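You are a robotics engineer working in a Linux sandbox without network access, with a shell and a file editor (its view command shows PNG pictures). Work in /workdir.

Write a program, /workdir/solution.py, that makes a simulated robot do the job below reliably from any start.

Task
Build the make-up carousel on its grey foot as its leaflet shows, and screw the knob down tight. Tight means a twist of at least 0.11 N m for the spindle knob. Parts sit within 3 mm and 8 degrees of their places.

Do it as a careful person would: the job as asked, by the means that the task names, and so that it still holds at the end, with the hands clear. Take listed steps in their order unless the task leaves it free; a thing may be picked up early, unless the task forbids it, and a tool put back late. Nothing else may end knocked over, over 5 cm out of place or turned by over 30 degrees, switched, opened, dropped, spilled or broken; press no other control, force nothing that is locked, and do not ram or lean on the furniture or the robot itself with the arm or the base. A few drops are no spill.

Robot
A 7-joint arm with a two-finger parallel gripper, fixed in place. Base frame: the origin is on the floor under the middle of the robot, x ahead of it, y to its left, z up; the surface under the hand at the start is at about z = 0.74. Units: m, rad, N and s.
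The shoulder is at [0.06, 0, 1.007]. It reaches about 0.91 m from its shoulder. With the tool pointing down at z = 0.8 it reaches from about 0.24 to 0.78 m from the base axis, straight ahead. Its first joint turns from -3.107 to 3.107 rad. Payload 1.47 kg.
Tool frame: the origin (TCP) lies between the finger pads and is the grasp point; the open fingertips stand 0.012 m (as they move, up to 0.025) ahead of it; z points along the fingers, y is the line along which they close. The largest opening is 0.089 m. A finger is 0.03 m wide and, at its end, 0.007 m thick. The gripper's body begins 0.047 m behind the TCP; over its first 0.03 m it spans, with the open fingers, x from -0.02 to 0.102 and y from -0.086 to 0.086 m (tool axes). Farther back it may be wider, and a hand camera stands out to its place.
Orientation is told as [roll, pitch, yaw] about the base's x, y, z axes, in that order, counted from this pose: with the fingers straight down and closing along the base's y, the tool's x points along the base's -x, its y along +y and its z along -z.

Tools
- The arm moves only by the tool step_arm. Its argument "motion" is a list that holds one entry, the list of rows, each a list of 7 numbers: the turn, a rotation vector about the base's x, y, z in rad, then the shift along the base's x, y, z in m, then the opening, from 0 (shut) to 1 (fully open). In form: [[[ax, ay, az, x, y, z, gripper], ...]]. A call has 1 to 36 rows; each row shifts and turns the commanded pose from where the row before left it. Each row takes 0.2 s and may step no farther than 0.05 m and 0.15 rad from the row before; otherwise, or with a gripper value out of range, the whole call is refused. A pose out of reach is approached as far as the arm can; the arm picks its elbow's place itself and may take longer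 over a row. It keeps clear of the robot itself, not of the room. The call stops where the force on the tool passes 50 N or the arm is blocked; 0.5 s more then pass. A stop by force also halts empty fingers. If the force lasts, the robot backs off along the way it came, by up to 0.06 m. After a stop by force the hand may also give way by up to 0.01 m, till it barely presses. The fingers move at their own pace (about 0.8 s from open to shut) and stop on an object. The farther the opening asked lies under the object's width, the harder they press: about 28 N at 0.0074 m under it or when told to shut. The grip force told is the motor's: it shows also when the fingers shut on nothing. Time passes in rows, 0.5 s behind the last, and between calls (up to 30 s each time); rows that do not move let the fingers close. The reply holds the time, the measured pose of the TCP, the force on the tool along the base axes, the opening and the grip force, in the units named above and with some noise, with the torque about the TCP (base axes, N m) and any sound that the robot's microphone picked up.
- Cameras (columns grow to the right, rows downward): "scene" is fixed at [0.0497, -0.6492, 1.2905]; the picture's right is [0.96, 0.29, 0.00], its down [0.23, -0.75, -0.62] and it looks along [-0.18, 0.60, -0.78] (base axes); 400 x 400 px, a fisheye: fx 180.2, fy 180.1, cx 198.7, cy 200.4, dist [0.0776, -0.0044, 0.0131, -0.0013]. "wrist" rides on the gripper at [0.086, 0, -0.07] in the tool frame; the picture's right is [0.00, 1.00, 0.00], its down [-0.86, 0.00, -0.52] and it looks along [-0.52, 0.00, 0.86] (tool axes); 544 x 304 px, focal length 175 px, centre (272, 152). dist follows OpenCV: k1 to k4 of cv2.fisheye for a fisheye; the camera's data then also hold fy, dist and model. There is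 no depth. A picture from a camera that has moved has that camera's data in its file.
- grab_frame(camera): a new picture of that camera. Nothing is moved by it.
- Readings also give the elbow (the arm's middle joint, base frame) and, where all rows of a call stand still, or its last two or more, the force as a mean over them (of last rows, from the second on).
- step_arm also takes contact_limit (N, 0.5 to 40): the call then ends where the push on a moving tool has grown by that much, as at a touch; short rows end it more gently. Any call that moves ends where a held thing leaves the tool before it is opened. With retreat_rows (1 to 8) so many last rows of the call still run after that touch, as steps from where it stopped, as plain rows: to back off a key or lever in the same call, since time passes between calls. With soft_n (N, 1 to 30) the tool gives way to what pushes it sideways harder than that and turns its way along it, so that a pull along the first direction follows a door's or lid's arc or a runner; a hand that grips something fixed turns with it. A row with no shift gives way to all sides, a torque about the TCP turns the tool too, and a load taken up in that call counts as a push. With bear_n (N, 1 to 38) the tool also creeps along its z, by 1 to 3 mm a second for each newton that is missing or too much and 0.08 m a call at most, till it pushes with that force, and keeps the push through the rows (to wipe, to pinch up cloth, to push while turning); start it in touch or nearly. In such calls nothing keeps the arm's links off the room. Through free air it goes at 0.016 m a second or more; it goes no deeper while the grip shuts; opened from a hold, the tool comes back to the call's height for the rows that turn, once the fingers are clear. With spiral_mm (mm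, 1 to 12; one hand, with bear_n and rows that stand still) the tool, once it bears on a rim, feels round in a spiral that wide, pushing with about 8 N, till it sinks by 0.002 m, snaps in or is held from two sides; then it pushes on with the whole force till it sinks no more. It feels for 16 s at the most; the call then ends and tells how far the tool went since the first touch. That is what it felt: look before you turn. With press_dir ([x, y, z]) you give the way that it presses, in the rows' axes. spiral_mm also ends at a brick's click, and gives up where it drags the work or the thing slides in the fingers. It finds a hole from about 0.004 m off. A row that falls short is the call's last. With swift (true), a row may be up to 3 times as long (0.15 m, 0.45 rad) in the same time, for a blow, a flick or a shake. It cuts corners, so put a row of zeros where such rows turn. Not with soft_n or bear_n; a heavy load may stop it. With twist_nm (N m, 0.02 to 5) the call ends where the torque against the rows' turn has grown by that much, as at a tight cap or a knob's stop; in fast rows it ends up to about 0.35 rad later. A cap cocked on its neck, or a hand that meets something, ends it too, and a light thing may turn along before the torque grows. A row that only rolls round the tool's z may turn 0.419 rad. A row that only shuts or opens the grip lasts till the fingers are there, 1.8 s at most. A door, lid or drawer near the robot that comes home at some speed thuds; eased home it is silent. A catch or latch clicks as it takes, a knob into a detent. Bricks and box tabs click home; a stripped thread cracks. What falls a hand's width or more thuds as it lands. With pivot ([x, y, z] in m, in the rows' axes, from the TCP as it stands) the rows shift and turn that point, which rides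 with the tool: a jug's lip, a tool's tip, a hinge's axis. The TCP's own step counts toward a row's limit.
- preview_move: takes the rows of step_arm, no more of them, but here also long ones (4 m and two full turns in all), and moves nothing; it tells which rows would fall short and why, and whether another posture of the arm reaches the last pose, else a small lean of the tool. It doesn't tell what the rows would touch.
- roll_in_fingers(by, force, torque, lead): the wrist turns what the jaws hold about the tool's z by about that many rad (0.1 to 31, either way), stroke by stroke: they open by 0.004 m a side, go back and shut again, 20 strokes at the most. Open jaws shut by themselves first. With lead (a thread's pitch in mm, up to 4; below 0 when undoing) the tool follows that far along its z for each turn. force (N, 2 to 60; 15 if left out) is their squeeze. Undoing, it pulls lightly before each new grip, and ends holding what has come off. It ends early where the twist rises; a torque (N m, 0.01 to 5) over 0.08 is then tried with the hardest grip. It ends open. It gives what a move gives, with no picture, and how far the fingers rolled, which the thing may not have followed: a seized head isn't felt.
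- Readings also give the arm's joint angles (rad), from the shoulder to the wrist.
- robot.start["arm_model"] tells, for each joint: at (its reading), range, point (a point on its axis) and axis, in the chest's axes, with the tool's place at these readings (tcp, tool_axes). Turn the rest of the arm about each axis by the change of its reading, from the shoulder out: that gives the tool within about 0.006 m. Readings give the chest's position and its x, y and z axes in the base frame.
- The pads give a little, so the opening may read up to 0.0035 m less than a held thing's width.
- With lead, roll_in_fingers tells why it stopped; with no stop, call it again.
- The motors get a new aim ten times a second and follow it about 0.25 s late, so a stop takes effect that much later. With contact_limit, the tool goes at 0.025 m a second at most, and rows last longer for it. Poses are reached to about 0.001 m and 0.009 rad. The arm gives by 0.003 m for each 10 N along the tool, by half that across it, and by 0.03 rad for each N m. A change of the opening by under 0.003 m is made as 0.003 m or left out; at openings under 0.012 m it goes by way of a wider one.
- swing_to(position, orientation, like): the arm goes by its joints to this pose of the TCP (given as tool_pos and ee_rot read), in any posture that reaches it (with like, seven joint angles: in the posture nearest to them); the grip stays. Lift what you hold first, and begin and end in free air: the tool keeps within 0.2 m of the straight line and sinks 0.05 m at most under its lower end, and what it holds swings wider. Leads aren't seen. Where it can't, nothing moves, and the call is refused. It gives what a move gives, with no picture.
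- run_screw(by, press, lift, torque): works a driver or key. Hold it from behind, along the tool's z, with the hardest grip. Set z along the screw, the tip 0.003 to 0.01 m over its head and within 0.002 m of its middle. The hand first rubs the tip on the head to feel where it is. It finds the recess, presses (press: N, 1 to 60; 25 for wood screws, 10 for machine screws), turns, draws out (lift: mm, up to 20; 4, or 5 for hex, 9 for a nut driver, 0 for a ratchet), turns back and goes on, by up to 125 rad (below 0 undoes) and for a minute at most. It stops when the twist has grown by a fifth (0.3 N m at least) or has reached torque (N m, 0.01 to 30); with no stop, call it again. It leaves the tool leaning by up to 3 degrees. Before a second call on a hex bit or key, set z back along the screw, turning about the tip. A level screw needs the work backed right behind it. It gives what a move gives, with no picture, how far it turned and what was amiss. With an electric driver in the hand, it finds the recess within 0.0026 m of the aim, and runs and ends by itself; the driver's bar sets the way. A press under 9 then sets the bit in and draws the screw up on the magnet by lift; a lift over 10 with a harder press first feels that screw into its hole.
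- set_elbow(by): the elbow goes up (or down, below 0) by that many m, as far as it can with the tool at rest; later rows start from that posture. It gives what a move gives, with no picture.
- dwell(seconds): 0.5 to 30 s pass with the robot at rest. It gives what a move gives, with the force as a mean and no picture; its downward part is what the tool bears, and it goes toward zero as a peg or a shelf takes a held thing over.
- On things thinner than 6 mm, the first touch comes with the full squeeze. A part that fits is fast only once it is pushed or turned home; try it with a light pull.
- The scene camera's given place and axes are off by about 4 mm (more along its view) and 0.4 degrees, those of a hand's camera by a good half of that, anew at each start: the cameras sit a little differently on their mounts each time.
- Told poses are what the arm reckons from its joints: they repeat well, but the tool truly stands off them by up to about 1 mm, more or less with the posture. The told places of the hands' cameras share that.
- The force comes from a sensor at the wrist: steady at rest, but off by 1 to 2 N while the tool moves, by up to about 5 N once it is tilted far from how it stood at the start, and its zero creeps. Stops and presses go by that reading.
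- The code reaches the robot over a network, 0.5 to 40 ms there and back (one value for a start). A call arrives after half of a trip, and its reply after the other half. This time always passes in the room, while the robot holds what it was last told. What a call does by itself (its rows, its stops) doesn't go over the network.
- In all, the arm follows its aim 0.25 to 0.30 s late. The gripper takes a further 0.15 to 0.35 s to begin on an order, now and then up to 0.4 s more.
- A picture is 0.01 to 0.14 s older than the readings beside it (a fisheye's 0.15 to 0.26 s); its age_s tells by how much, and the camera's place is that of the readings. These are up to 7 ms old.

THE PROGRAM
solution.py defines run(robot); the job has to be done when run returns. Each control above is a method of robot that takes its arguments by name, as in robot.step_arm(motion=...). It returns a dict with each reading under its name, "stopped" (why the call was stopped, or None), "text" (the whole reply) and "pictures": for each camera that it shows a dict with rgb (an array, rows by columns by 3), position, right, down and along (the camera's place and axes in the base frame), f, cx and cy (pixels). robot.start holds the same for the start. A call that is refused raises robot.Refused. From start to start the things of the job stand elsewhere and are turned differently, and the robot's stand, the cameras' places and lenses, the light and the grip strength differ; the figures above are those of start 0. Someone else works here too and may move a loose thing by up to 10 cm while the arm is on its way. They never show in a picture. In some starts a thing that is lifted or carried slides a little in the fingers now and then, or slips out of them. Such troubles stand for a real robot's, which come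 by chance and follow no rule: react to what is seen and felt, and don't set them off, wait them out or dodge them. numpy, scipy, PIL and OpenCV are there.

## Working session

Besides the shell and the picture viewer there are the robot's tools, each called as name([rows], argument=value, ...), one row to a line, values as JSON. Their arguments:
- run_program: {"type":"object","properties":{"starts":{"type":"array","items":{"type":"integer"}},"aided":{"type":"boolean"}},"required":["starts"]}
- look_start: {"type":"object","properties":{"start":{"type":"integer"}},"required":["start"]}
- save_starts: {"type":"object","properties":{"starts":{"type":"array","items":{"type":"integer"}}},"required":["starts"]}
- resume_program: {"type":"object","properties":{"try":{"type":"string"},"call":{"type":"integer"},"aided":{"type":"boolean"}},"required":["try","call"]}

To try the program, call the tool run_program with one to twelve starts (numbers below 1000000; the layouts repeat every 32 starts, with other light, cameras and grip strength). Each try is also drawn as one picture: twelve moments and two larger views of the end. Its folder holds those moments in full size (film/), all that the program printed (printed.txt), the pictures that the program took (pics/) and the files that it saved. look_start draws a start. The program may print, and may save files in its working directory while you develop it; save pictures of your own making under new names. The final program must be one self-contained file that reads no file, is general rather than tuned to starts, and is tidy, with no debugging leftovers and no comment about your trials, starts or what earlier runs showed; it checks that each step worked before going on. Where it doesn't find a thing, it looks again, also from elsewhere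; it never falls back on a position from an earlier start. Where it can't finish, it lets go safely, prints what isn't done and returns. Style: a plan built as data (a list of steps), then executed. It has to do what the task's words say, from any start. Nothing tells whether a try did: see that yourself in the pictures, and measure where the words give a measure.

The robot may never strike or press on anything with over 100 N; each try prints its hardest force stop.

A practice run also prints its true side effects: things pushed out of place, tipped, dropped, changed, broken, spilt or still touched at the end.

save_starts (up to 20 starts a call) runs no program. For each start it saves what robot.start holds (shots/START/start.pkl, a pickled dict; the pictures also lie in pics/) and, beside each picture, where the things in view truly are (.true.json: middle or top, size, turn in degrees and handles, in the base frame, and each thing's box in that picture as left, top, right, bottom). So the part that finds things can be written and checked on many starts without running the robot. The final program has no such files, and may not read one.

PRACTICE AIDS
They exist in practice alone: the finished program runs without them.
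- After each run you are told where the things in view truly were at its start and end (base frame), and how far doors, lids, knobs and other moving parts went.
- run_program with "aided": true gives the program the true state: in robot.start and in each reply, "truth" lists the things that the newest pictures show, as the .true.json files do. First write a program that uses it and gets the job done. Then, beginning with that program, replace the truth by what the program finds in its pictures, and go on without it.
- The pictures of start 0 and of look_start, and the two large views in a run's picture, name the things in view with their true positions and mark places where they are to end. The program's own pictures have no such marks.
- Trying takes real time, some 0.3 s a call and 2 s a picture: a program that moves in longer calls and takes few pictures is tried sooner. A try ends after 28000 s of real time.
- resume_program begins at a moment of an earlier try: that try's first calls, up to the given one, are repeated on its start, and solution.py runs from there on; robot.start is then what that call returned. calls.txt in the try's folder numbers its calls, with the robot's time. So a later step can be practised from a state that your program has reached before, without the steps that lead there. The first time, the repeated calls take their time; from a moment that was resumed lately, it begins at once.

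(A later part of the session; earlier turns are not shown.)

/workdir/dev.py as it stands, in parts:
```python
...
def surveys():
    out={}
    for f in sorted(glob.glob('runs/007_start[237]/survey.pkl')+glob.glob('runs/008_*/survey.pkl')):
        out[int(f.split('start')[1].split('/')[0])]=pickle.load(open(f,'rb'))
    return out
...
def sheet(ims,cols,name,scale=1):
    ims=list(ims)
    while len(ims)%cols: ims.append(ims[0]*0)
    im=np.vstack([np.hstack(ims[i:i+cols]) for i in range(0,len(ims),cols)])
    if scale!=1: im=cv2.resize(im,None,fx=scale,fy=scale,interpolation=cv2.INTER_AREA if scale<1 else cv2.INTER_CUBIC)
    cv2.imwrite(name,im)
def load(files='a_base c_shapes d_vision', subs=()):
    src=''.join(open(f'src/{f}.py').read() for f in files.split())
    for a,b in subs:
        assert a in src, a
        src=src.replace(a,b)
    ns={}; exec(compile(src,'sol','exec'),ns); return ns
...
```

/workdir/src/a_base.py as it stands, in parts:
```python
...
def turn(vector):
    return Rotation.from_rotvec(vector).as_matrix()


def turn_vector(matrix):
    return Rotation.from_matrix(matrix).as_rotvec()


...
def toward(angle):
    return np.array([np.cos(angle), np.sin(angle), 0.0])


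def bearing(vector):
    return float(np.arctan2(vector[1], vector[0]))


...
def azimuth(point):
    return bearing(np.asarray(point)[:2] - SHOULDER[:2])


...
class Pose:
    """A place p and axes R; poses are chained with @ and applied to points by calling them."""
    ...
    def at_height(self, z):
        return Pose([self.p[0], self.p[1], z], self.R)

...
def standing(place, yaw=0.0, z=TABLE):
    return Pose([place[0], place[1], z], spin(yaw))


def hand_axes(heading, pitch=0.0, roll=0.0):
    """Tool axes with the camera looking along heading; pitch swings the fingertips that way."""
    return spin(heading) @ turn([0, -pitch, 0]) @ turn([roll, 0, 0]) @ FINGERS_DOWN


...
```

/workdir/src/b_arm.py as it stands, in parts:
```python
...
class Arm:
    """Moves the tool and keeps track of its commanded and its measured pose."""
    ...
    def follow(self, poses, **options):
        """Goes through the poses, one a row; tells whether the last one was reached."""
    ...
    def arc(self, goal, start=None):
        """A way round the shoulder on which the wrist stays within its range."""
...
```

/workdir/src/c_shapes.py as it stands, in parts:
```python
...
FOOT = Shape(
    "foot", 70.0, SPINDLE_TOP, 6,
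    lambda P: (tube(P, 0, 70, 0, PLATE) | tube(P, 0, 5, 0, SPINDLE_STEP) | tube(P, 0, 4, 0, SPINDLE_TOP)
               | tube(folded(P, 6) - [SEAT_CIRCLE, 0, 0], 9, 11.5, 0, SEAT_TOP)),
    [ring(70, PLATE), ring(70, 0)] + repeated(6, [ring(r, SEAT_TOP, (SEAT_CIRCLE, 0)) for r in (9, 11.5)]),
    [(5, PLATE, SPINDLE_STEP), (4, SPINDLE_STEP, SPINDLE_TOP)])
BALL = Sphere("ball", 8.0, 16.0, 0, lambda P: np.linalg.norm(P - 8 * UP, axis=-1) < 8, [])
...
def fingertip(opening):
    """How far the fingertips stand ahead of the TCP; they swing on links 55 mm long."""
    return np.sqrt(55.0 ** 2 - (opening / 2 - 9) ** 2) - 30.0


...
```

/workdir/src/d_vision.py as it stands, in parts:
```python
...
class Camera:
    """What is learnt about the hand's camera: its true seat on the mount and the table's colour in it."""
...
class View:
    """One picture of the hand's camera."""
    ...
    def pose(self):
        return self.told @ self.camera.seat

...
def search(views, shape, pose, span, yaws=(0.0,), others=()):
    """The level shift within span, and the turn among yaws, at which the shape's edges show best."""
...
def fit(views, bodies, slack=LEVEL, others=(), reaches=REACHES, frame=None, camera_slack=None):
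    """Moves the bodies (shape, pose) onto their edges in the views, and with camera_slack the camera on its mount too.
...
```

```bash
cd /workdir && cat src/c_shapes.py src/d_vision.py
```

```text
# ---------------------------------------------------------------- the shapes of the parts and of the hand

def ring(radius, z, middle=(0, 0)):
    count = int(np.clip(2.2 * radius, 16, 120))
    angles = np.arange(count) * 2 * np.pi / count
    c, s, zero = np.cos(angles), np.sin(angles), np.zeros(count)
    return np.c_[middle[0] + radius * c, middle[1] + radius * s, zero + z, -s, c, zero]


def stroke(a, b):
    a, b = np.array(a, float), np.array(b, float)
    length = np.linalg.norm(b - a)
    steps = np.linspace(1.5, length - 1.5, int(max(3, length / 2.5)))[:, None]
    return np.c_[a + steps * unit(b - a), np.tile(unit(b - a), (len(steps), 1))]


def repeated(count, edges, first=0.0):
    spins = [spin(first + k * 2 * np.pi / count) for k in range(count)]
    return [np.c_[edge[:, :3] @ R.T, edge[:, 3:] @ R.T] for R in spins for edge in edges]


def tube(points, inner, outer, low, high):
    radius = np.hypot(points[..., 0], points[..., 1])
    return (radius >= inner) & (radius < outer) & (points[..., 2] > low) & (points[..., 2] < high)


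def folded(points, count, first=0.0):
    """Points turned into the sector about +x of a shape with count equal sectors."""
    angle = wrap(np.arctan2(points[..., 1], points[..., 0]) - first, 2 * np.pi / count)
    radius = np.hypot(points[..., 0], points[..., 1])
    return np.stack([radius * np.cos(angle), radius * np.sin(angle), points[..., 2]], -1)


class Shape:
    """A part's solid, its sharp edges (point and tangent) and its round walls (radius, low, high)."""

    def __init__(self, name, radius, height, order, solid, edges, walls=()):
        self.name, self.radius, self.height, self.order, self.solid, self.walls = name, radius, height, order, solid, walls
        self.edges = np.vstack(edges) if edges else np.zeros((0, 6))
        span = np.arange(-radius + 0.5, radius, 2.0)
        lattice = np.stack(np.meshgrid(span, span, np.arange(0.5, height, 2.0)), -1)
        inside = solid(lattice)
        self.cloud = lattice[inside & ~ndimage.binary_erosion(inside)]

    def outline(self, eye):
        """All edges that may show from the point eye, in the shape's axes."""
        edges = [self.edges]
        for radius, low, high in self.walls:
            spread = np.arccos(min(1.0, radius / max(np.hypot(eye[0], eye[1]), 1e-6)))
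            for side in (bearing(eye) - spread, bearing(eye) + spread):
                edges.append(stroke(radius * toward(side) + low * UP, radius * toward(side) + high * UP))
        return np.vstack(edges)


class Sphere(Shape):
    def outline(self, eye):
        middle = self.radius * UP
        R = turn(swing_between(UP, unit(eye - middle)))
        circle = ring(self.radius, 0.0)
        return np.c_[circle[:, :3] @ R.T + middle, circle[:, 3:] @ R.T]


PLATE, SEAT_TOP, SEAT_CIRCLE, SPINDLE_STEP, SPINDLE_TOP = 10.0, 18.0, 48.0, 134.0, 144.0
DISH_FLOOR, COLUMN_SHOULDER, GROOVE_ROOT, DECK_FLOOR, HOLE_CIRCLE, CUP_STEP = 4.0, 85.4, 9.0, 4.5, 44.0, 20.0
DIVIDER_OUTLINE = np.array([(-36, 0), (36, 0), (36, 33), (21.5, 52.5), (4, 60), (-36, 60)], float)

FOOT = Shape(
    "foot", 70.0, SPINDLE_TOP, 6,
    lambda P: (tube(P, 0, 70, 0, PLATE) | tube(P, 0, 5, 0, SPINDLE_STEP) | tube(P, 0, 4, 0, SPINDLE_TOP)
               | tube(folded(P, 6) - [SEAT_CIRCLE, 0, 0], 9, 11.5, 0, SEAT_TOP)),
    [ring(70, PLATE), ring(70, 0)] + repeated(6, [ring(r, SEAT_TOP, (SEAT_CIRCLE, 0)) for r in (9, 11.5)]),
    [(5, PLATE, SPINDLE_STEP), (4, SPINDLE_STEP, SPINDLE_TOP)])
BALL = Sphere("ball", 8.0, 16.0, 0, lambda P: np.linalg.norm(P - 8 * UP, axis=-1) < 8, [])
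DISH = Shape(
    "dish", 85.0, 24.0, 0,
    lambda P: tube(P, 5.3, 85, 0, DISH_FLOOR) | tube(P, 82, 85, 0, 24),
    [ring(85, 24), ring(82, 24), ring(82, DISH_FLOOR), ring(85, 0), ring(5.3, DISH_FLOOR), ring(5.3, 0)])
COLUMN = Shape(
    "column", 20.0, 91.0, 4,
    lambda P: ((tube(P, 5.3, 20, 0, COLUMN_SHOULDER) & ((np.abs(P[..., :2]).min(-1) > 2.2) | tube(P, 0, GROOVE_ROOT, 0, 91)))
               | (tube(P, 5.3, 20, 0, 91) & (np.abs(P[..., :2]).max(-1) < 8.5))),
    [edge[np.abs(edge[:, :2]).min(1) > 3.5] for edge in (ring(20, COLUMN_SHOULDER), ring(20, 0))] + [ring(5.3, 91)]
    + repeated(4, [stroke((8.5, -8.5, 91), (8.5, 8.5, 91))]
               + [stroke((GROOVE_ROOT, y, COLUMN_SHOULDER), (20, y, COLUMN_SHOULDER)) for y in (-2.2, 2.2)]
               + [stroke((19.9, y, 0), (19.9, y, COLUMN_SHOULDER)) for y in (-2.2, 2.2)]),
    [(20, 0, COLUMN_SHOULDER)])
DIVIDER = Shape(
    "divider", 36.0, 60.0, 1,
    lambda P: ((np.abs(P[..., 0]) < 36) & (np.abs(P[..., 1]) < 2) & (P[..., 2] > 0)
               & (P[..., 2] < np.interp(P[..., 0], *DIVIDER_OUTLINE[:1:-1].T))),
    [stroke((a[0], y, a[1]), (b[0], y, b[1])) for a, b in zip(DIVIDER_OUTLINE, np.roll(DIVIDER_OUTLINE, -1, 0)) for y in (-2, 2)]
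    + [stroke((x, -2.5, z), (x, 2.5, z)) for x, z in DIVIDER_OUTLINE])
DECK = Shape(
    "deck", 70.0, 16.0, 4,
    lambda P: (tube(P, 66.7, 69.8, 0, 16)
               | (tube(P, 0, 69.8, 0, DECK_FLOOR) & (np.abs(P[..., :2]).max(-1) > 8.8)
                  & ~tube(folded(P, 4, np.pi / 4) - [HOLE_CIRCLE, 0, 0], 0, 17, 0, 16))),
    [ring(69.8, 16), ring(66.7, 16), ring(66.7, DECK_FLOOR), ring(69.8, 0)]
    + repeated(4, [ring(17, z, (HOLE_CIRCLE, 0)) for z in (0, DECK_FLOOR)], np.pi / 4)
    + repeated(4, [stroke((8.8, -8.8, z), (8.8, 8.8, z)) for z in (0, DECK_FLOOR)]))
COLLAR = Shape(
    "collar", 14.0, 10.0, 0, lambda P: tube(P, 5.5, 14, 0, 10),
    [ring(14, 10), ring(14, 0), ring(5.5, 10)], [(14, 0, 10)])
KNOB = Shape(
    "knob", 15.0, 27.0, 0,
    lambda P: tube(P, 0, 8, 0, 10) | tube(P, 0, np.minimum(14.8, 39 - P[..., 2]), 10, 27),
    [ring(12, 27), ring(14.8, 24), ring(14.8, 10), ring(8, 0)], [(14.8, 10, 24), (8, 0, 10)])
CUP = Shape(
    "cup", 19.2, 45.0, 0,
    lambda P: tube(P, 0, 16.5, 0, 3) | tube(P, 14, 16.5, 0, CUP_STEP + 2) | tube(P, 16.5, 19.2, CUP_STEP, 45),
    [ring(19.2, 45), ring(16.6, 45), ring(19.2, CUP_STEP), ring(16.5, 0)], [(19.2, CUP_STEP, 45), (16.5, 0, CUP_STEP)])


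def fingertip(opening):
    """How far the fingertips stand ahead of the TCP; they swing on links 55 mm long."""
    return np.sqrt(55.0 ** 2 - (opening / 2 - 9) ** 2) - 30.0


def hand_blocks(opening):
    """The hand as blocks in the tool's axes, each between two rectangles (x0, x1, y0, y1, z)."""
    pad, tip = opening / 2, fingertip(opening)
    finger = [(-15, 15, pad, pad + 7, tip), (-15.5, 15.5, pad, pad + 9, tip - 30), (-16, 16, pad + 2, pad + 21, tip - 42),
              (-18, 18, pad + 4, pad + 41, tip - 58), (-18, 18, pad, pad + 41, tip - 70), (-20, 20, 10, 56, -92)]
    mirrored = [(x0, x1, -y1, -y0, z) for x0, x1, y0, y1, z in finger]
    body = [(-20, 20, -30, 30, -66), (-38, 38, -52, 52, -78), (-40, 40, -55, 55, -150), (-50, 50, -50, 50, -160), (-50, 50, -50, 50, -290)]
    camera = [(95, 106, -24, 24, -57), (62, 112, -24, 24, -80), (30, 112, -24, 24, -110)]
    return [pair for chain in (finger, mirrored, body, camera) for pair in zip(chain, chain[1:])]


def block_points(block, spacing):
    """Points on the faces of a block; its corners alone where the spacing is wide."""
    a, b = np.array(block, float)
    sizes = np.array([max(a[1] - a[0], b[1] - b[0]), max(a[3] - a[2], b[3] - b[2]), abs(a[4] - b[4])])
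    steps = np.stack(np.meshgrid(*[np.linspace(0, 1, int(np.ceil(size / spacing)) + 1) for size in sizes]), -1).reshape(-1, 3)
    u, v, w = steps[((steps == 0) | (steps == 1)).any(1)].T
    x0, x1, y0, y1, z = (a + w[:, None] * (b - a)).T
    return np.c_[x0 + u * (x1 - x0), y0 + v * (y1 - y0), z]


# ---------------------------------------------------------------- pictures, and fitting shapes to their edges

def camera_pose(picture):
    axes = np.c_[picture["right"], picture["down"], picture["along"]]
    return Pose(1000 * np.array(picture["position"]), Rotation.from_matrix(axes).as_matrix())


def tones(rgb):
    """Red and blue against green, and brightness, as logarithms: shade changes the last alone."""
    red, green, blue = np.moveaxis(np.log(np.asarray(rgb, np.float32) + 8), -1, 0)
    return np.stack([red - green, blue - green, green], -1)


def step(value, low, high):
    return np.clip((value - low) / (high - low), 0, 1)


class Camera:
    """What is learnt about the hand's camera: its true seat on the mount and the table's colour in it."""

    def __init__(self, picture, tool):
        self.mount = tool.inverse() @ camera_pose(picture)
        self.seat = Pose()
        self.wood_samples = []
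        self.wood = np.array([0.2, -0.33, 5.1], np.float32)

    def learn_wood(self, rgb):
        seen = tones(rgb[:170:3, ::3]).reshape(-1, 3)
        red, blue, light = seen.T
        self.wood_samples.append(seen[(red > 0) & (red < 0.36) & (blue < -0.15) & (blue > -0.55) & (light > 4.7)])
        samples = np.vstack(self.wood_samples)
        if len(samples) > 300:
            self.wood = np.median(samples, 0)


class View:
    """One picture of the hand's camera."""

    def __init__(self, picture, camera, opening):
        self.camera, self.opening = camera, opening
        self.rgb = np.asarray(picture["rgb"])
        self.focal, self.centre = picture["f"], np.array([picture["cx"], picture["cy"]]) - 0.5
        self.told = camera_pose(picture)
        self.tool = self.told @ camera.mount.inverse()
        smooth = cv2.GaussianBlur(self.rgb.astype(np.float32), (0, 0), 0.6)
        self.signal = smooth @ np.float32([[0.3, 1.2, 0], [0.5, -1.2, -1.2], [0.2, 0, 1.2]]) / float(np.exp(camera.wood[2]))
        self.clear = self.past_the_hand()

    @property
    def pose(self):
        return self.told @ self.camera.seat

    def past_the_hand(self):
        mask = np.zeros(self.rgb.shape[:2], np.uint8)
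        for block in hand_blocks(self.opening)[:10]:
            corners = self.project(self.tool(block_points(block, 1e3)))[0]
            cv2.fillConvexPoly(mask, cv2.convexHull(np.round(corners).astype(np.int32)), 1)
        mask[int(0.86 * len(mask)):] = 1
        return 1 - cv2.dilate(mask, np.ones((5, 5), np.uint8), borderType=cv2.BORDER_CONSTANT, borderValue=1)

    def project(self, points):
        local = self.pose.inverse()(points)
        depth = np.maximum(local[..., 2], 1.0)
        return local[..., :2] / depth[..., None] * self.focal + self.centre, depth

    def pick(self, image, pixels, mode=cv2.INTER_LINEAR):
        """The image's values at rows of pixels; zero outside of it."""
        pixels = np.clip(pixels, -9, 9999).astype(np.float32)
        values = cv2.remap(image, pixels.reshape(-1, pixels.shape[-2], 2), None, mode)
        return values.reshape(pixels.shape[:-1] + image.shape[2:])

    def shows(self, pixels):
        return self.pick(self.clear, pixels, cv2.INTER_NEAREST) > 0

    def colours(self):
        """For each pixel, how much it looks like each of the materials on the table."""
        smooth = cv2.GaussianBlur(self.rgb.astype(np.float32), (0, 0), 0.8)
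        red, blue, light = np.moveaxis(tones(smooth) - self.camera.wood, -1, 0)
        warm = red + 0.45 * np.maximum(blue, -0.05)
        warm = np.where(smooth[..., 0] > 243, np.maximum(warm, 0), warm)
        lit = step(light, -1.9, -1.5)
        neutral = step(-np.abs(warm + 0.07), -0.17, -0.12)
        return {
            "wood": step(-np.abs(warm), -0.11, -0.07) * step(-blue, -0.17, -0.11) * step(blue, -0.33, -0.25) * step(light, -1.2, -0.9),
            "brown": step(warm, 0.08, 0.13) * step(-blue, -0.28, -0.2) * step(blue, -0.2, -0.1) * step(-light, 0.1, 0.3) * lit,
            "green": step(-red, 0.33, 0.45) * step(-blue, -0.36, -0.28) * lit,
            "pink": step(warm, 0.1, 0.2) * step(blue, 0.18, 0.28),
            "grey": step(blue, 0.14, 0.24) * step(-blue, -0.52, -0.44) * neutral * lit,
            "white": step(blue, 0.1, 0.2) * neutral * step(light, -0.15, 0.12),
            "black": step(blue, 0.04, 0.14) * step(-warm, -0.15, -0.08) * step(-light, 0.25, 0.55),
            "brass": np.maximum(step(-blue, 0.14, 0.3) * lit, step(smooth[..., 1], 225, 245) * step(light, 0.2, 0.3)),
            "steel": np.clip(0.6 * blue - red, -0.3, 0.5),
        }


def hidden(points, eye, bodies):
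    """Which points are screened from the eye by one of the bodies (shape, pose)."""
    rays = points[:, None] + unit(eye - points)[:, None] * np.r_[np.arange(1.5, 40, 1.5), np.arange(40, 200, 2.5)][:, None]
    screened = np.zeros(len(points), bool)
    for shape, pose in bodies:
        local = pose.inverse()(rays)
        near = (np.abs(local[..., :2]).max(-1) < shape.radius) & (local[..., 2] > 0) & (local[..., 2] < shape.height)
        inside = np.zeros(near.shape, bool)
        inside[near] = shape.solid(local[near])
        screened |= inside.any(1)
    return screened


def seen_edges(view, shape, pose, others=()):
    """The shape's edges (in its own axes) that the view shows."""
    eye = view.pose.p
    edges = shape.outline(pose.inverse()(eye))
    points = pose(edges[:, :3])
    keep = view.shows(view.project(points)[0])
    keep[keep] = ~hidden(points[keep], eye, [(shape, pose), *others])
    return edges[keep]


def edge_normals(view, pose, edges):
    points = pose(edges[:, :3])
    pixels = view.project(points)[0]
    along = unit(view.project(points + 0.1 * edges[:, 3:] @ pose.R.T)[0] - pixels + 1e-12)
    return points, pixels, np.c_[-along[:, 1], along[:, 0]]


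def strength(contrast):
    return contrast ** 2 / (contrast ** 2 + 0.07 ** 2)


def search(views, shape, pose, span, yaws=(0.0,), others=()):
    """The level shift within span, and the turn among yaws, at which the shape's edges show best."""
    spacing = max(0.8, 0.7 * min(view.project(pose.p[None])[1][0] / view.focal for view in views))
    steps = np.arange(-np.ceil(span / spacing), np.ceil(span / spacing) + 1) * spacing
    shifts = np.array([(x, y, 0) for x in steps for y in steps if np.hypot(x, y) <= span + spacing / 2])
    best = (-1.0, pose)
    for yaw in yaws:
        turned, total, count = Pose(pose.p, spin(yaw) @ pose.R), np.zeros(len(shifts)), 1e-9
        for view in views:
            edges = seen_edges(view, shape, turned, others)
            if len(edges):
                points, _, normals = edge_normals(view, turned, edges[::1 + len(edges) // 200])
                pixels = view.project(points + shifts[:, None])[0]
                change = view.pick(view.signal, pixels + 0.6 * normals) - view.pick(view.signal, pixels - 0.6 * normals)
                total += (np.sqrt(np.minimum(np.linalg.norm(change, axis=-1), 0.3)) * view.shows(pixels)).sum(1)
                count += len(points)
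        if total.max() / count > best[0]:
            best = (total.max() / count, turned.shifted(shifts[total.argmax()]))
    return best[1]


def match(view, pose, edges, reach):
    """For each edge point: how far off the picture's edge is (pixels), how clear it is, and how the pixel moves with the point."""
    points, pixels, normals = edge_normals(view, pose, edges)
    offsets = np.arange(-reach - 1, reach + 1.01, 0.25)
    profile = view.pick(view.signal, pixels[:, None] + offsets[:, None] * normals[:, None], cv2.INTER_CUBIC)
    contrast = np.linalg.norm(profile[:, 4:] - profile[:, :-4], axis=-1)
    before, here, after, offsets = contrast[:, :-2], contrast[:, 1:-1], contrast[:, 2:], offsets[3:-3]
    merit = (here > before) * (here >= after) * np.sqrt(here) * np.exp(-(offsets / reach) ** 2)
    best = (np.arange(len(points)), merit.argmax(1))
    error = offsets[best[1]] + 0.125 * (before - after)[best] / np.minimum((before - 2 * here + after)[best], -1e-9)
    weight = strength(here[best]) * (merit[best] > 0)
    slope = np.c_[normals * view.focal, -(normals * (pixels - view.centre)).sum(1)] / view.project(points)[1][:, None]
    return points, np.where(weight > 0, error, 0.0), weight, slope @ view.pose.R.T


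LEVEL = (5, 5, 1e-3, 1e-5, 1e-5, 0.2)
REACHES = (3, 2.5, 2, 1.5, 1.5, 1.2, 1.2)


def fit(views, bodies, slack=LEVEL, others=(), reaches=REACHES, frame=None, camera_slack=None):
    """Moves the bodies (shape, pose) onto their edges in the views, and with camera_slack the camera on its mount too.

    slack is the expected error of each pose: a shift and a turn in the axes of frame, about its origin.
    Gives the new poses and, for each, the share of its edges that the pictures confirm.
    """
    camera, poses = views[0].camera, [pose for _, pose in bodies]
    stiffness = 1 / np.r_[np.tile(slack, len(bodies)), camera_slack or (1e-6,) * 6] ** 2
    moved = np.zeros(len(stiffness))
    for number, reach in enumerate(reaches):
        if number in (0, len(reaches) // 2):
            edges = [[seen_edges(view, shape, pose, others) for view in views] for (shape, _), pose in zip(bodies, poses)]
        matrix, vector, support = np.diag(stiffness), -stiffness * moved, np.zeros((len(bodies), 2))
        frames = [frame or Pose(pose.p) for pose in poses]
        for k, (pose, about) in enumerate(zip(poses, frames)):
            for view, visible in zip(views, edges[k]):
                if len(visible):
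                    points, error, weight, slope = match(view, pose, visible, reach)
                    support[k] += (weight * (np.abs(error) < 0.8)).sum(), len(error)
                    weight = weight / (1 + (3 * error / reach) ** 2) ** 2 / 0.6 ** 2
                    rows = np.zeros((len(error), len(moved)))
                    rows[:, 6 * k:6 * k + 6] = np.c_[slope @ about.R, np.cross(points - about.p, slope) @ about.R]
                    rows[:, -6:] = -np.c_[slope @ view.pose.R, np.cross(points - view.pose.p, slope) @ view.pose.R]
                    matrix += rows.T @ (rows * weight[:, None])
                    vector += rows.T @ (weight * error)
        change = np.linalg.solve(matrix, vector)
        moved += change
        nudges = [Pose(part[:3], turn(part[3:])) for part in change.reshape(-1, 6)]
        poses = [about @ nudge @ about.inverse() @ pose for about, nudge, pose in zip(frames, nudges, poses)]
        if camera_slack:
            camera.seat = camera.seat @ nudges[-1]
    return poses, support[:, 0] / np.maximum(support[:, 1], 12)
```

```bash
cd /workdir && cat dev.py t3.py solution.py; ls runs runs/008_start0 shots/0
```

```text
import pickle, glob, json, numpy as np, cv2
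def surveys():
    out={}
    for f in sorted(glob.glob('runs/007_start[237]/survey.pkl')+glob.glob('runs/008_*/survey.pkl')):
        out[int(f.split('start')[1].split('/')[0])]=pickle.load(open(f,'rb'))
    return out
def truth(s,S):
    T={}
    L=[t for x in S for t in x['truth']]
    for c in ['wrist','scene']: L+=json.load(open(f'shots/{s}/pics/000_{c}.true.json'))['things']
    for t in L: T[(t['name'].split()[-1],tuple(t['centre']))]=t
    by={}
    for (n,c),t in T.items(): by.setdefault(n,[]).append(np.r_[np.array(c)*1000,np.radians(t['yaw'])])
    return by
def sheet(ims,cols,name,scale=1):
    ims=list(ims)
    while len(ims)%cols: ims.append(ims[0]*0)
    im=np.vstack([np.hstack(ims[i:i+cols]) for i in range(0,len(ims),cols)])
    if scale!=1: im=cv2.resize(im,None,fx=scale,fy=scale,interpolation=cv2.INTER_AREA if scale<1 else cv2.INTER_CUBIC)
    cv2.imwrite(name,im)
def load(files='a_base c_shapes d_vision', subs=()):
    src=''.join(open(f'src/{f}.py').read() for f in files.split())
    for a,b in subs:
        assert a in src, a
        src=src.replace(a,b)
    ns={}; exec(compile(src,'sol','exec'),ns); return ns
def views_of(ns,S):
    r=S[0]['reply']; R=ns['Rotation'].from_euler('xyz',r['ee_rot']).as_matrix()@ns['FINGERS_DOWN']
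    cam=ns['Camera'](S[0]['pic'],ns['Pose'](1000*np.array(r['tool_pos']),R))
    for x in S[:8]: cam.learn_wood(x['pic']['rgb'])
    return cam,[ns['View'](x['pic'],cam,1000*x['reply']['opening']) for x in S]
def overlay(ns,view,bodies,size=440,label='',others=(),pad=14):
    U=[view.project(p(e[:,:3]))[0] for s,p in bodies for e in [ns['seen_edges'](view,s,p,others)] if len(e)]
    u=np.vstack(U) if U else np.array([[200,100.],[340,240]])
    lo=u.min(0);hi=u.max(0);c=(lo+hi)/2;k=(size-20)/((hi-lo).max()+pad)
    M=np.array([[k,0,size/2-k*c[0]],[0,k,size/2-k*c[1]]]); im=cv2.warpAffine(view.rgb[...,::-1],M,(size,size),flags=cv2.INTER_CUBIC)
    for x in (u-c)*k+size/2: cv2.circle(im,tuple(np.round(x*8).astype(int)),9,(255,0,0),-1,cv2.LINE_AA,3)
    cv2.putText(im,label,(5,15),0,.5,(0,0,255)); return im
from dev import *
import time
ns=load(); globals().update(ns)
SS=surveys(); ims=[]
for s,S in SS.items():
    if len(S)<11: continue
    cam,V=views_of(ns,S); T=truth(s,S); t0=time.time()
    t=T['foot'][0]; F=search(V[8:],FOOT,standing(t,t[3]),4)
    (F,),q=fit(V[8:],[(FOOT,F)],camera_slack=(2.5,)*3+(.005,)*3,reaches=(5,4,3,3,2,2,1.5,1.5,1.2,1.2))
    a=np.r_[cam.seat.p,turn_vector(cam.seat.R)*1e3]
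    B=[(FOOT,F)]+[(sh,standing(T[sh.name][0],T[sh.name][0][3])) for sh in (DISH,DECK)]
    P,q=fit(V,B,camera_slack=(2.5,)*3+(.005,)*3)
    print(s,np.round(a,1),np.round(np.r_[cam.seat.p,turn_vector(cam.seat.R)*1e3],1),q.round(2),np.round(P[0].p[:2]-t[:2],1),np.round(P[1].p[:2]-T['dish'][0][:2],1),round(time.time()-t0,1))
    if s in(0,12): ims+=[overlay(ns,V[i],[(FOOT,P[0])]) for i in (8,9,10)]
    if s==0:
        Fi=pickle.load(open('runs/007_start0/fingers.pkl','rb'))
        out=[]
        for x in [S[8],Fi[1]]:
            v=View(x['pic'],cam,1000*x['reply']['opening']); im=cv2.resize(np.uint8(255*(v.rgb[...,::-1]/255)**.6),None,fx=2,fy=2)
            c,_=cv2.findContours(cv2.resize(v.clear,None,fx=2,fy=2,interpolation=0),cv2.RETR_LIST,cv2.CHAIN_APPROX_NONE); cv2.drawContours(im,c,-1,(0,0,255),1); out.append(im[320:,214:874])
top=np.hstack(out)
sheet(ims,3,'v/a.png'); cv2.imwrite('v/a.png',np.vstack([top,cv2.imread('v/a.png')]))
import numpy as np
import cv2
from scipy import ndimage
from scipy.spatial.transform import Rotation

# Lengths are in millimetres and angles in radians, except in the calls to the robot.
TABLE = 740.0
SHOULDER = np.array([60.0, 0.0, 1007.0])
UP = np.array([0.0, 0.0, 1.0])
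FINGERS_DOWN = np.diag([-1.0, 1.0, -1.0])
FULL_OPENING = 89.0
CAMERA_PLACE = np.array([86.2, 0.0, -70.2])
CAMERA_AXES = np.array([[0.0, -0.8551, -0.5185], [1.0, 0.0, 0.0], [0.0, -0.5185, 0.8551]])


class Trouble(Exception):
    """A step did not go as planned."""


def wrap(angle, period=2 * np.pi):
    return (angle + period / 2) % period - period / 2


def unit(vector):
    return vector / np.linalg.norm(vector, axis=-1, keepdims=True)


def turn(vector):
    return Rotation.from_rotvec(vector).as_matrix()


def turn_vector(matrix):
    return Rotation.from_matrix(matrix).as_rotvec()


def spin(angle):
    c, s = np.cos(angle), np.sin(angle)
    return np.array([[c, -s, 0.0], [s, c, 0.0], [0.0, 0.0, 1.0]])


def toward(angle):
    return np.array([np.cos(angle), np.sin(angle), 0.0])


def bearing(vector):
    return float(np.arctan2(vector[1], vector[0]))


def apart(a, b):
    """Distance between two points, seen from above."""
    return float(np.hypot(a[0] - b[0], a[1] - b[1]))


def azimuth(point):
    return bearing(np.asarray(point)[:2] - SHOULDER[:2])


def swing_between(a, b):
    """The rotation vector that takes the direction a onto b by the shortest way."""
    axis = np.cross(a, b)
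    size = np.linalg.norm(axis)
    return axis * (np.arctan2(size, a @ b) / size if size > 1e-9 else 0.0)


class Pose:
    """A place p and axes R; poses are chained with @ and applied to points by calling them."""

    def __init__(self, p=(0, 0, 0), R=None):
        self.p = np.array(p, float)
        self.R = np.eye(3) if R is None else np.array(R, float)

    def __matmul__(self, other):
        return Pose(self.p + self.R @ other.p, self.R @ other.R)

    def __call__(self, points):
        return np.asarray(points, float) @ self.R.T + self.p

    def inverse(self):
        return Pose(-self.R.T @ self.p, self.R.T)

    def shifted(self, by):
        return Pose(self.p + by, self.R)

    def at_height(self, z):
        return Pose([self.p[0], self.p[1], z], self.R)

    @property
    def yaw(self):
        return bearing(self.R[:, 0])

    @property
    def tilt(self):
        return float(np.arccos(np.clip(self.R[2, 2], -1, 1)))


def standing(place, yaw=0.0, z=TABLE):
    return Pose([place[0], place[1], z], spin(yaw))


def hand_axes(heading, pitch=0.0, roll=0.0):
    """Tool axes with the camera looking along heading; pitch swings the fingertips that way."""
    return spin(heading) @ turn([0, -pitch, 0]) @ turn([roll, 0, 0]) @ FINGERS_DOWN


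def heading_and_lean(R):
    lean = swing_between(-UP, R[:, 2])
    return bearing(-(turn(-lean) @ R)[:, 0]), lean


# ---------------------------------------------------------------- the arm

ROW_SHIFT, ROW_TURN, MOST_ROWS = 45.0, 0.14, 36


class Arm:
    """Moves the tool and keeps track of its commanded and its measured pose."""

    def __init__(self, robot):
        self.robot = robot
        self.jaws = FULL_OPENING
        self.note(robot.start)
        self.aim = self.pose

    def note(self, reply):
        self.reply = reply
        R = Rotation.from_euler("xyz", reply["ee_rot"]).as_matrix() @ FINGERS_DOWN
        self.pose = Pose(1000 * np.array(reply["tool_pos"]), R)
        self.force = np.array(reply["wrist_force"])
        self.opening = 1000 * reply["opening"]
        self.roll = reply["joint angles"][6]

    def rows(self, poses):
        rows, last = [], self.aim
        for pose in poses:
            rows.append([*turn_vector(pose.R @ last.R.T), *(pose.p - last.p) / 1000, self.jaws / FULL_OPENING])
            last = pose
        return [[float(x) for x in row] for row in rows]

    def follow(self, poses, **options):
        """Goes through the poses, one a row; tells whether the last one was reached."""
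        for first in range(0, len(poses), MOST_ROWS):
            part = poses[first:first + MOST_ROWS]
            self.note(self.robot.step_arm(motion=[self.rows(part)], **options))
            if self.reply["stopped"] or "commanded pose" in self.reply["text"] or "short" in self.reply["text"]:
                self.aim = self.pose
                return False
            self.aim = part[-1]
        return True

    def line(self, goal, step=ROW_SHIFT, start=None):
        start = start or self.aim
        shift, rotation = goal.p - start.p, turn_vector(goal.R @ start.R.T)
        count = int(max(1, np.ceil(np.linalg.norm(shift) / step), np.ceil(np.linalg.norm(rotation) / ROW_TURN)))
        return [Pose(start.p + shift * t, turn(rotation * t) @ start.R) for t in np.arange(1, count + 1) / count]

    def arc(self, goal, start=None):
        """A way round the shoulder on which the wrist stays within its range."""
        ends = []
        for pose in (start or self.aim, goal):
            heading, lean = heading_and_lean(pose.R)
            side = azimuth(pose.p)
            ends.append(np.r_[apart(pose.p, SHOULDER), side, pose.p[2], (heading - side) % (2 * np.pi), spin(-side) @ lean])
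        ends[0][3] = np.pi - self.roll + wrap(ends[0][3] - np.pi + self.roll)
        for count in range(1, 200):
            poses = []
            for t in np.arange(count + 1) / count:
                radius, side, z, twist, *lean = ends[0] + t * (ends[1] - ends[0])
                place = SHOULDER * [1, 1, 0] + radius * toward(side) + z * UP
                poses.append(Pose(place, turn(spin(side) @ lean) @ hand_axes(side + twist)))
            if count > abs(ends[1][3] - ends[0][3]) and all(len(self.line(b, start=a)) == 1 for a, b in zip(poses, poses[1:])):
                return poses[1:]
import pickle, time
def run(robot):
    a = Arm(robot); out = []
    T = {t['name']: t for t in robot.start['truth']}
    F = 1000 * np.array(T['carousel foot']['centre']); az = azimuth(F)
    def go(P):
        ok = a.follow(a.arc(P) + [P, P])
        if not ok: print('NOT OK', a.reply['text'][-300:])
        return ok
    def shot():
        r = robot.grab_frame(camera='wrist'); out.append(dict(pic=r['pictures']['wrist'], truth=r.get('truth'), reply={k: v for k, v in a.reply.items() if k not in ('truth', 'pictures')}))
    up = a.aim.at_height(1070); a.follow(a.line(up))
    for r, lean, sides in [(330, 0.40, [25, -10, -45]), (580, 0.40, [-50, -30, -10, 10, 30])]:
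        for s in sides:
            side = az + np.radians(s)
            go(Pose(SHOULDER * [1, 1, 0] + r * toward(side) + 1070 * UP, hand_axes(side + np.pi, -lean))); shot()
    go(Pose([F[0], F[1], 1000], hand_axes(az + np.pi)))
    for psi in (180, 60, 300):
        go(Pose([F[0], F[1], 925], hand_axes(az + np.radians(psi)))); shot()
    pickle.dump(out, open('survey.pkl', 'wb'))
runs:
003_start1
004_start0
005_start0
006_start0
007_start0
007_start2
007_start3
007_start7
008_start0
008_start1
008_start12
008_start14
008_start18
008_start19
008_start22
008_start25
008_start27
008_start31
008_start4
008_start8

runs/008_start0:
calls.txt
film
film.png
pics
printed.txt
solution.py
survey.pkl

shots/0:
pics
start.pkl
```

View /workdir/start0/pics/000_scene.png

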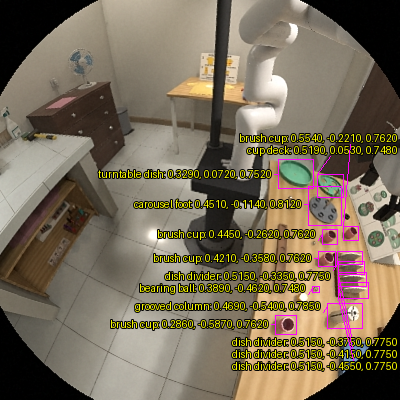

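```bash
cd /workdir && cat > t4.py <<'E'
from dev import *
SS=surveys()
S=SS[0]
sheet([x['pic']['rgb'][...,::-1] for x in S]+[S[0]['pic']['rgb']*0],3,'v/a.png')
E
python t4.py; python - <<'E'
import json
t=json.load(open('/workdir/shots/0/pics/000_scene.true.json'))
print({k:v for k,v in t.items() if k!='things'})
for x in t['things']: print(x)
E
```

```text
{'time_s': 0.0}
{'name': 'carousel foot', 'centre': [0.451, -0.114, 0.812], 'size': [0.14, 0.14, 0.144], 'yaw': -179.0, 'tilt': 0, 'foot_top_z': [0.74, 0.884], 'box': [308, 186, 341, 225]}
{'name': 'turntable dish', 'centre': [0.329, 0.072, 0.752], 'size': [0.17, 0.17, 0.024], 'yaw': -173.0, 'tilt': 0, 'foot_top_z': [0.74, 0.764], 'box': [278, 159, 313, 188]}
{'name': 'grooved column', 'centre': [0.469, -0.54, 0.785], 'size': [0.04, 0.04, 0.091], 'yaw': 91.0, 'tilt': 0, 'foot_top_z': [0.74, 0.831], 'box': [327, 303, 362, 328]}
{'name': 'dish divider', 'centre': [0.515, -0.335, 0.775], 'size': [0.072, 0.004, 0.06], 'yaw': -180.0, 'tilt': 0, 'foot_top_z': [0.745, 0.805], 'box': [337, 251, 362, 264]}
{'name': 'dish divider', 'centre': [0.515, -0.375, 0.775], 'size': [0.072, 0.004, 0.06], 'yaw': -180.0, 'tilt': 0, 'foot_top_z': [0.745, 0.805], 'box': [338, 261, 364, 274]}
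{'name': 'dish divider', 'centre': [0.515, -0.415, 0.775], 'size': [0.072, 0.004, 0.06], 'yaw': -180.0, 'tilt': 0, 'foot_top_z': [0.745, 0.805], 'box': [338, 272, 366, 286]}
{'name': 'dish divider', 'centre': [0.515, -0.455, 0.775], 'size': [0.072, 0.004, 0.06], 'yaw': -180.0, 'tilt': 0, 'foot_top_z': [0.745, 0.805], 'box': [338, 282, 368, 298]}
{'name': 'cup deck', 'centre': [0.519, 0.053, 0.748], 'size': [0.139, 0.139, 0.016], 'yaw': -92.0, 'tilt': 0, 'foot_top_z': [0.74, 0.756], 'box': [317, 174, 343, 197]}
{'name': 'brush cup', 'centre': [0.445, -0.262, 0.762], 'size': [0.039, 0.037, 0.045], 'yaw': -164.0, 'tilt': 0, 'foot_top_z': [0.74, 0.785], 'box': [322, 229, 337, 244]}
{'name': 'brush cup', 'centre': [0.286, -0.587, 0.762], 'size': [0.039, 0.037, 0.045], 'yaw': 48.0, 'tilt': 0, 'foot_top_z': [0.74, 0.785], 'box': [275, 315, 296, 334]}
{'name': 'brush cup', 'centre': [0.554, -0.221, 0.762], 'size': [0.039, 0.037, 0.045], 'yaw': 180.0, 'tilt': 0, 'foot_top_z': [0.74, 0.785], 'box': [343, 226, 358, 240]}
{'name': 'brush cup', 'centre': [0.421, -0.358, 0.762], 'size': [0.039, 0.037, 0.045], 'yaw': -134.0, 'tilt': 0, 'foot_top_z': [0.74, 0.785], 'box': [318, 251, 335, 266]}
{'name': 'bearing ball', 'centre': [0.294, -0.1, 0.748], 'size': [0.016, 0.016, 0.016], 'yaw': -92.0, 'tilt': 0, 'foot_top_z': [0.74, 0.756]}
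{'name': 'bearing ball', 'centre': [0.389, -0.462, 0.748], 'size': [0.016, 0.016, 0.016], 'yaw': -108.0, 'tilt': 0, 'foot_top_z': [0.74, 0.756], 'box': [312, 286, 319, 292]}
{'name': 'bearing ball', 'centre': [0.29, -0.155, 0.748], 'size': [0.016, 0.016, 0.016], 'yaw': -34.0, 'tilt': 0, 'foot_top_z': [0.74, 0.756]}
{'name': 'bearing ball', 'centre': [0.368, -0.405, 0.748], 'size': [0.016, 0.016, 0.016], 'yaw': 172.0, 'tilt': 0, 'foot_top_z': [0.74, 0.756]}
```

View /workdir/v/a.png

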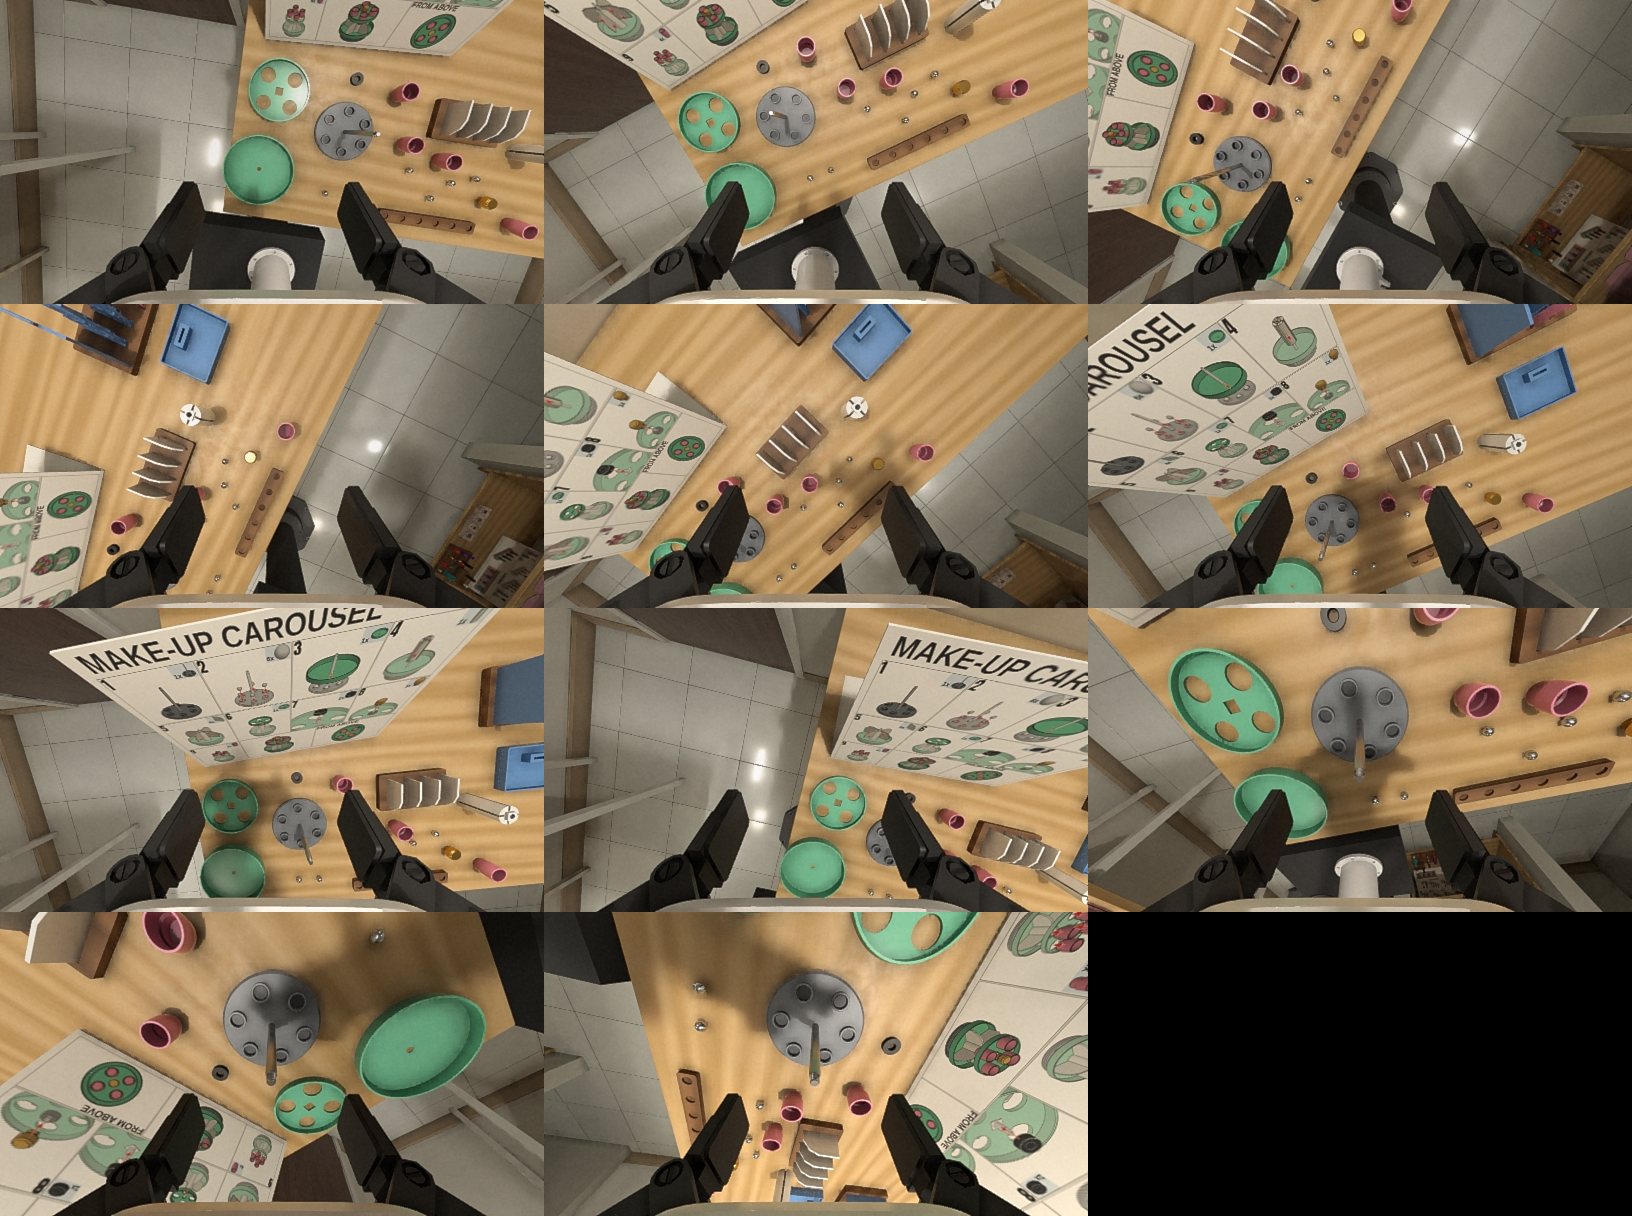

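```bash
cd /workdir && mkdir -p exp && cat > exp/common.py <<'E'

import pickle
class X:
    def __init__(s, robot):
        s.robot = robot; s.a = Arm(robot); s.shots = []
        s.cam = Camera(robot.start['pictures']['wrist'] if 'wrist' in robot.start.get('pictures', {}) else robot.grab_frame(camera='wrist')['pictures']['wrist'], s.a.pose)
        s.cam.seat = Pose([0.52, 1.1, 1.8], turn([-0.0016, 0.0, -0.0027]))
    def go(s, P, still=2):
        ok = s.a.follow(s.a.arc(P) + [P] * still)
        if not ok: print('NOT OK', s.a.reply['text'][-300:])
    def line(s, P, step=45, still=2, **o):
        ok = s.a.follow(s.a.line(P, step) + [P] * still, **o)
        if not ok: print('  stop:', s.a.reply['stopped'], s.a.pose.p.round(1), s.a.force)
        return ok
    def up(s, z): s.line(s.a.aim.at_height(z), still=0)
    def jaws(s, w):
        s.a.jaws = w; s.a.follow([s.a.aim] * 3)
        print('  jaws', w, '->', s.a.opening, s.a.reply['finger_force'])
    def look(s, tag=''):
        r = s.robot.grab_frame(camera='wrist'); s.truth = r.get('truth')
        s.shots.append(dict(tag=tag, pic=r['pictures']['wrist'], truth=r.get('truth'), reply={k: v for k, v in s.a.reply.items() if k not in ('truth', 'pictures')}))
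        pickle.dump(s.shots, open('shots.pkl', 'wb'))
        return View(r['pictures']['wrist'], s.cam, s.a.opening)
    def exact(s, P, tol=0.25, tries=6):
        aim = P
        for k in range(tries):
            s.line(aim)
            e = P.p - s.a.pose.p; w = turn_vector(P.R @ s.a.pose.R.T)
            print('    exact', e.round(2), (1000 * w).round(1))
            if np.hypot(*e[:2]) < tol: break
            aim = Pose(aim.p + 0.7 * e, turn(0.5 * w) @ aim.R)
    def tell(s, name):
        print('  truth', [(t['centre'], t['yaw'], t['tilt']) for t in s.truth if name in t['name']])
E
cat > exp/e1.py <<'E'

def run(robot):
    x = X(robot); a = x.a
    F = standing((451, -114), np.radians(-179)); az = azimuth(F.p)
    x.go(Pose([451, -114, 960], hand_axes(az + np.pi)))
    x.go(Pose([451, -114, 925], hand_axes(az + np.pi)))
    v = x.look('foot'); (F,), q = fit([v], [(FOOT, search([v], FOOT, F, 4))]); print('foot', F.p, F.yaw, q)
    balls = [(294, -100), (290, -155), (368, -405), (389, -462)]
    seen = {tuple(t['centre']) for t in robot.start['truth'] + x.truth if 'ball' in t['name']}
    print(seen)
    balls = sorted([1000 * np.array(c[:2]) for c in seen], key=lambda c: -c[1])
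    for k, b in enumerate(balls):
        a.jaws = 34
        R = hand_axes(np.pi * 1.0 if k >= 2 else np.pi * 1.0)
        x.go(Pose([*b, 920], R)); x.line(Pose([*b, 800], R))
        v = x.look('ball'); (B,), q = fit([v], [(BALL, search([v], BALL, standing(b), 6))]); print('ball', B.p - [*b, 740], q)
        z = 740 + fingertip(16) + 2
        x.line(Pose([*B.p[:2], z + 15], R)); x.line(Pose([*B.p[:2], z], R), step=3, contact_limit=5)
        x.jaws(10); print('  z', a.pose.p, a.force); x.look('held'); x.up(920)
        d = F.R @ toward(k * np.pi / 3); S = F.p + 48 * d
        R = hand_axes(bearing(-d))
        x.go(Pose([*S[:2], 920], R)); x.line(Pose([*S[:2], 800], R)); x.look('over')
        x.line(Pose([*S[:2], 740 + 20 + fingertip(16)], R), step=2, contact_limit=4); print('  at', a.pose.p - [*S[:2], 740], a.force)
        x.jaws(26); x.line(a.aim.at_height(800)); x.look('done'); x.tell('ball'); x.up(920)
E
cat src/a_base.py src/b_arm.py src/c_shapes.py src/d_vision.py exp/common.py exp/e1.py > solution.py
```

```text
(no output)
```

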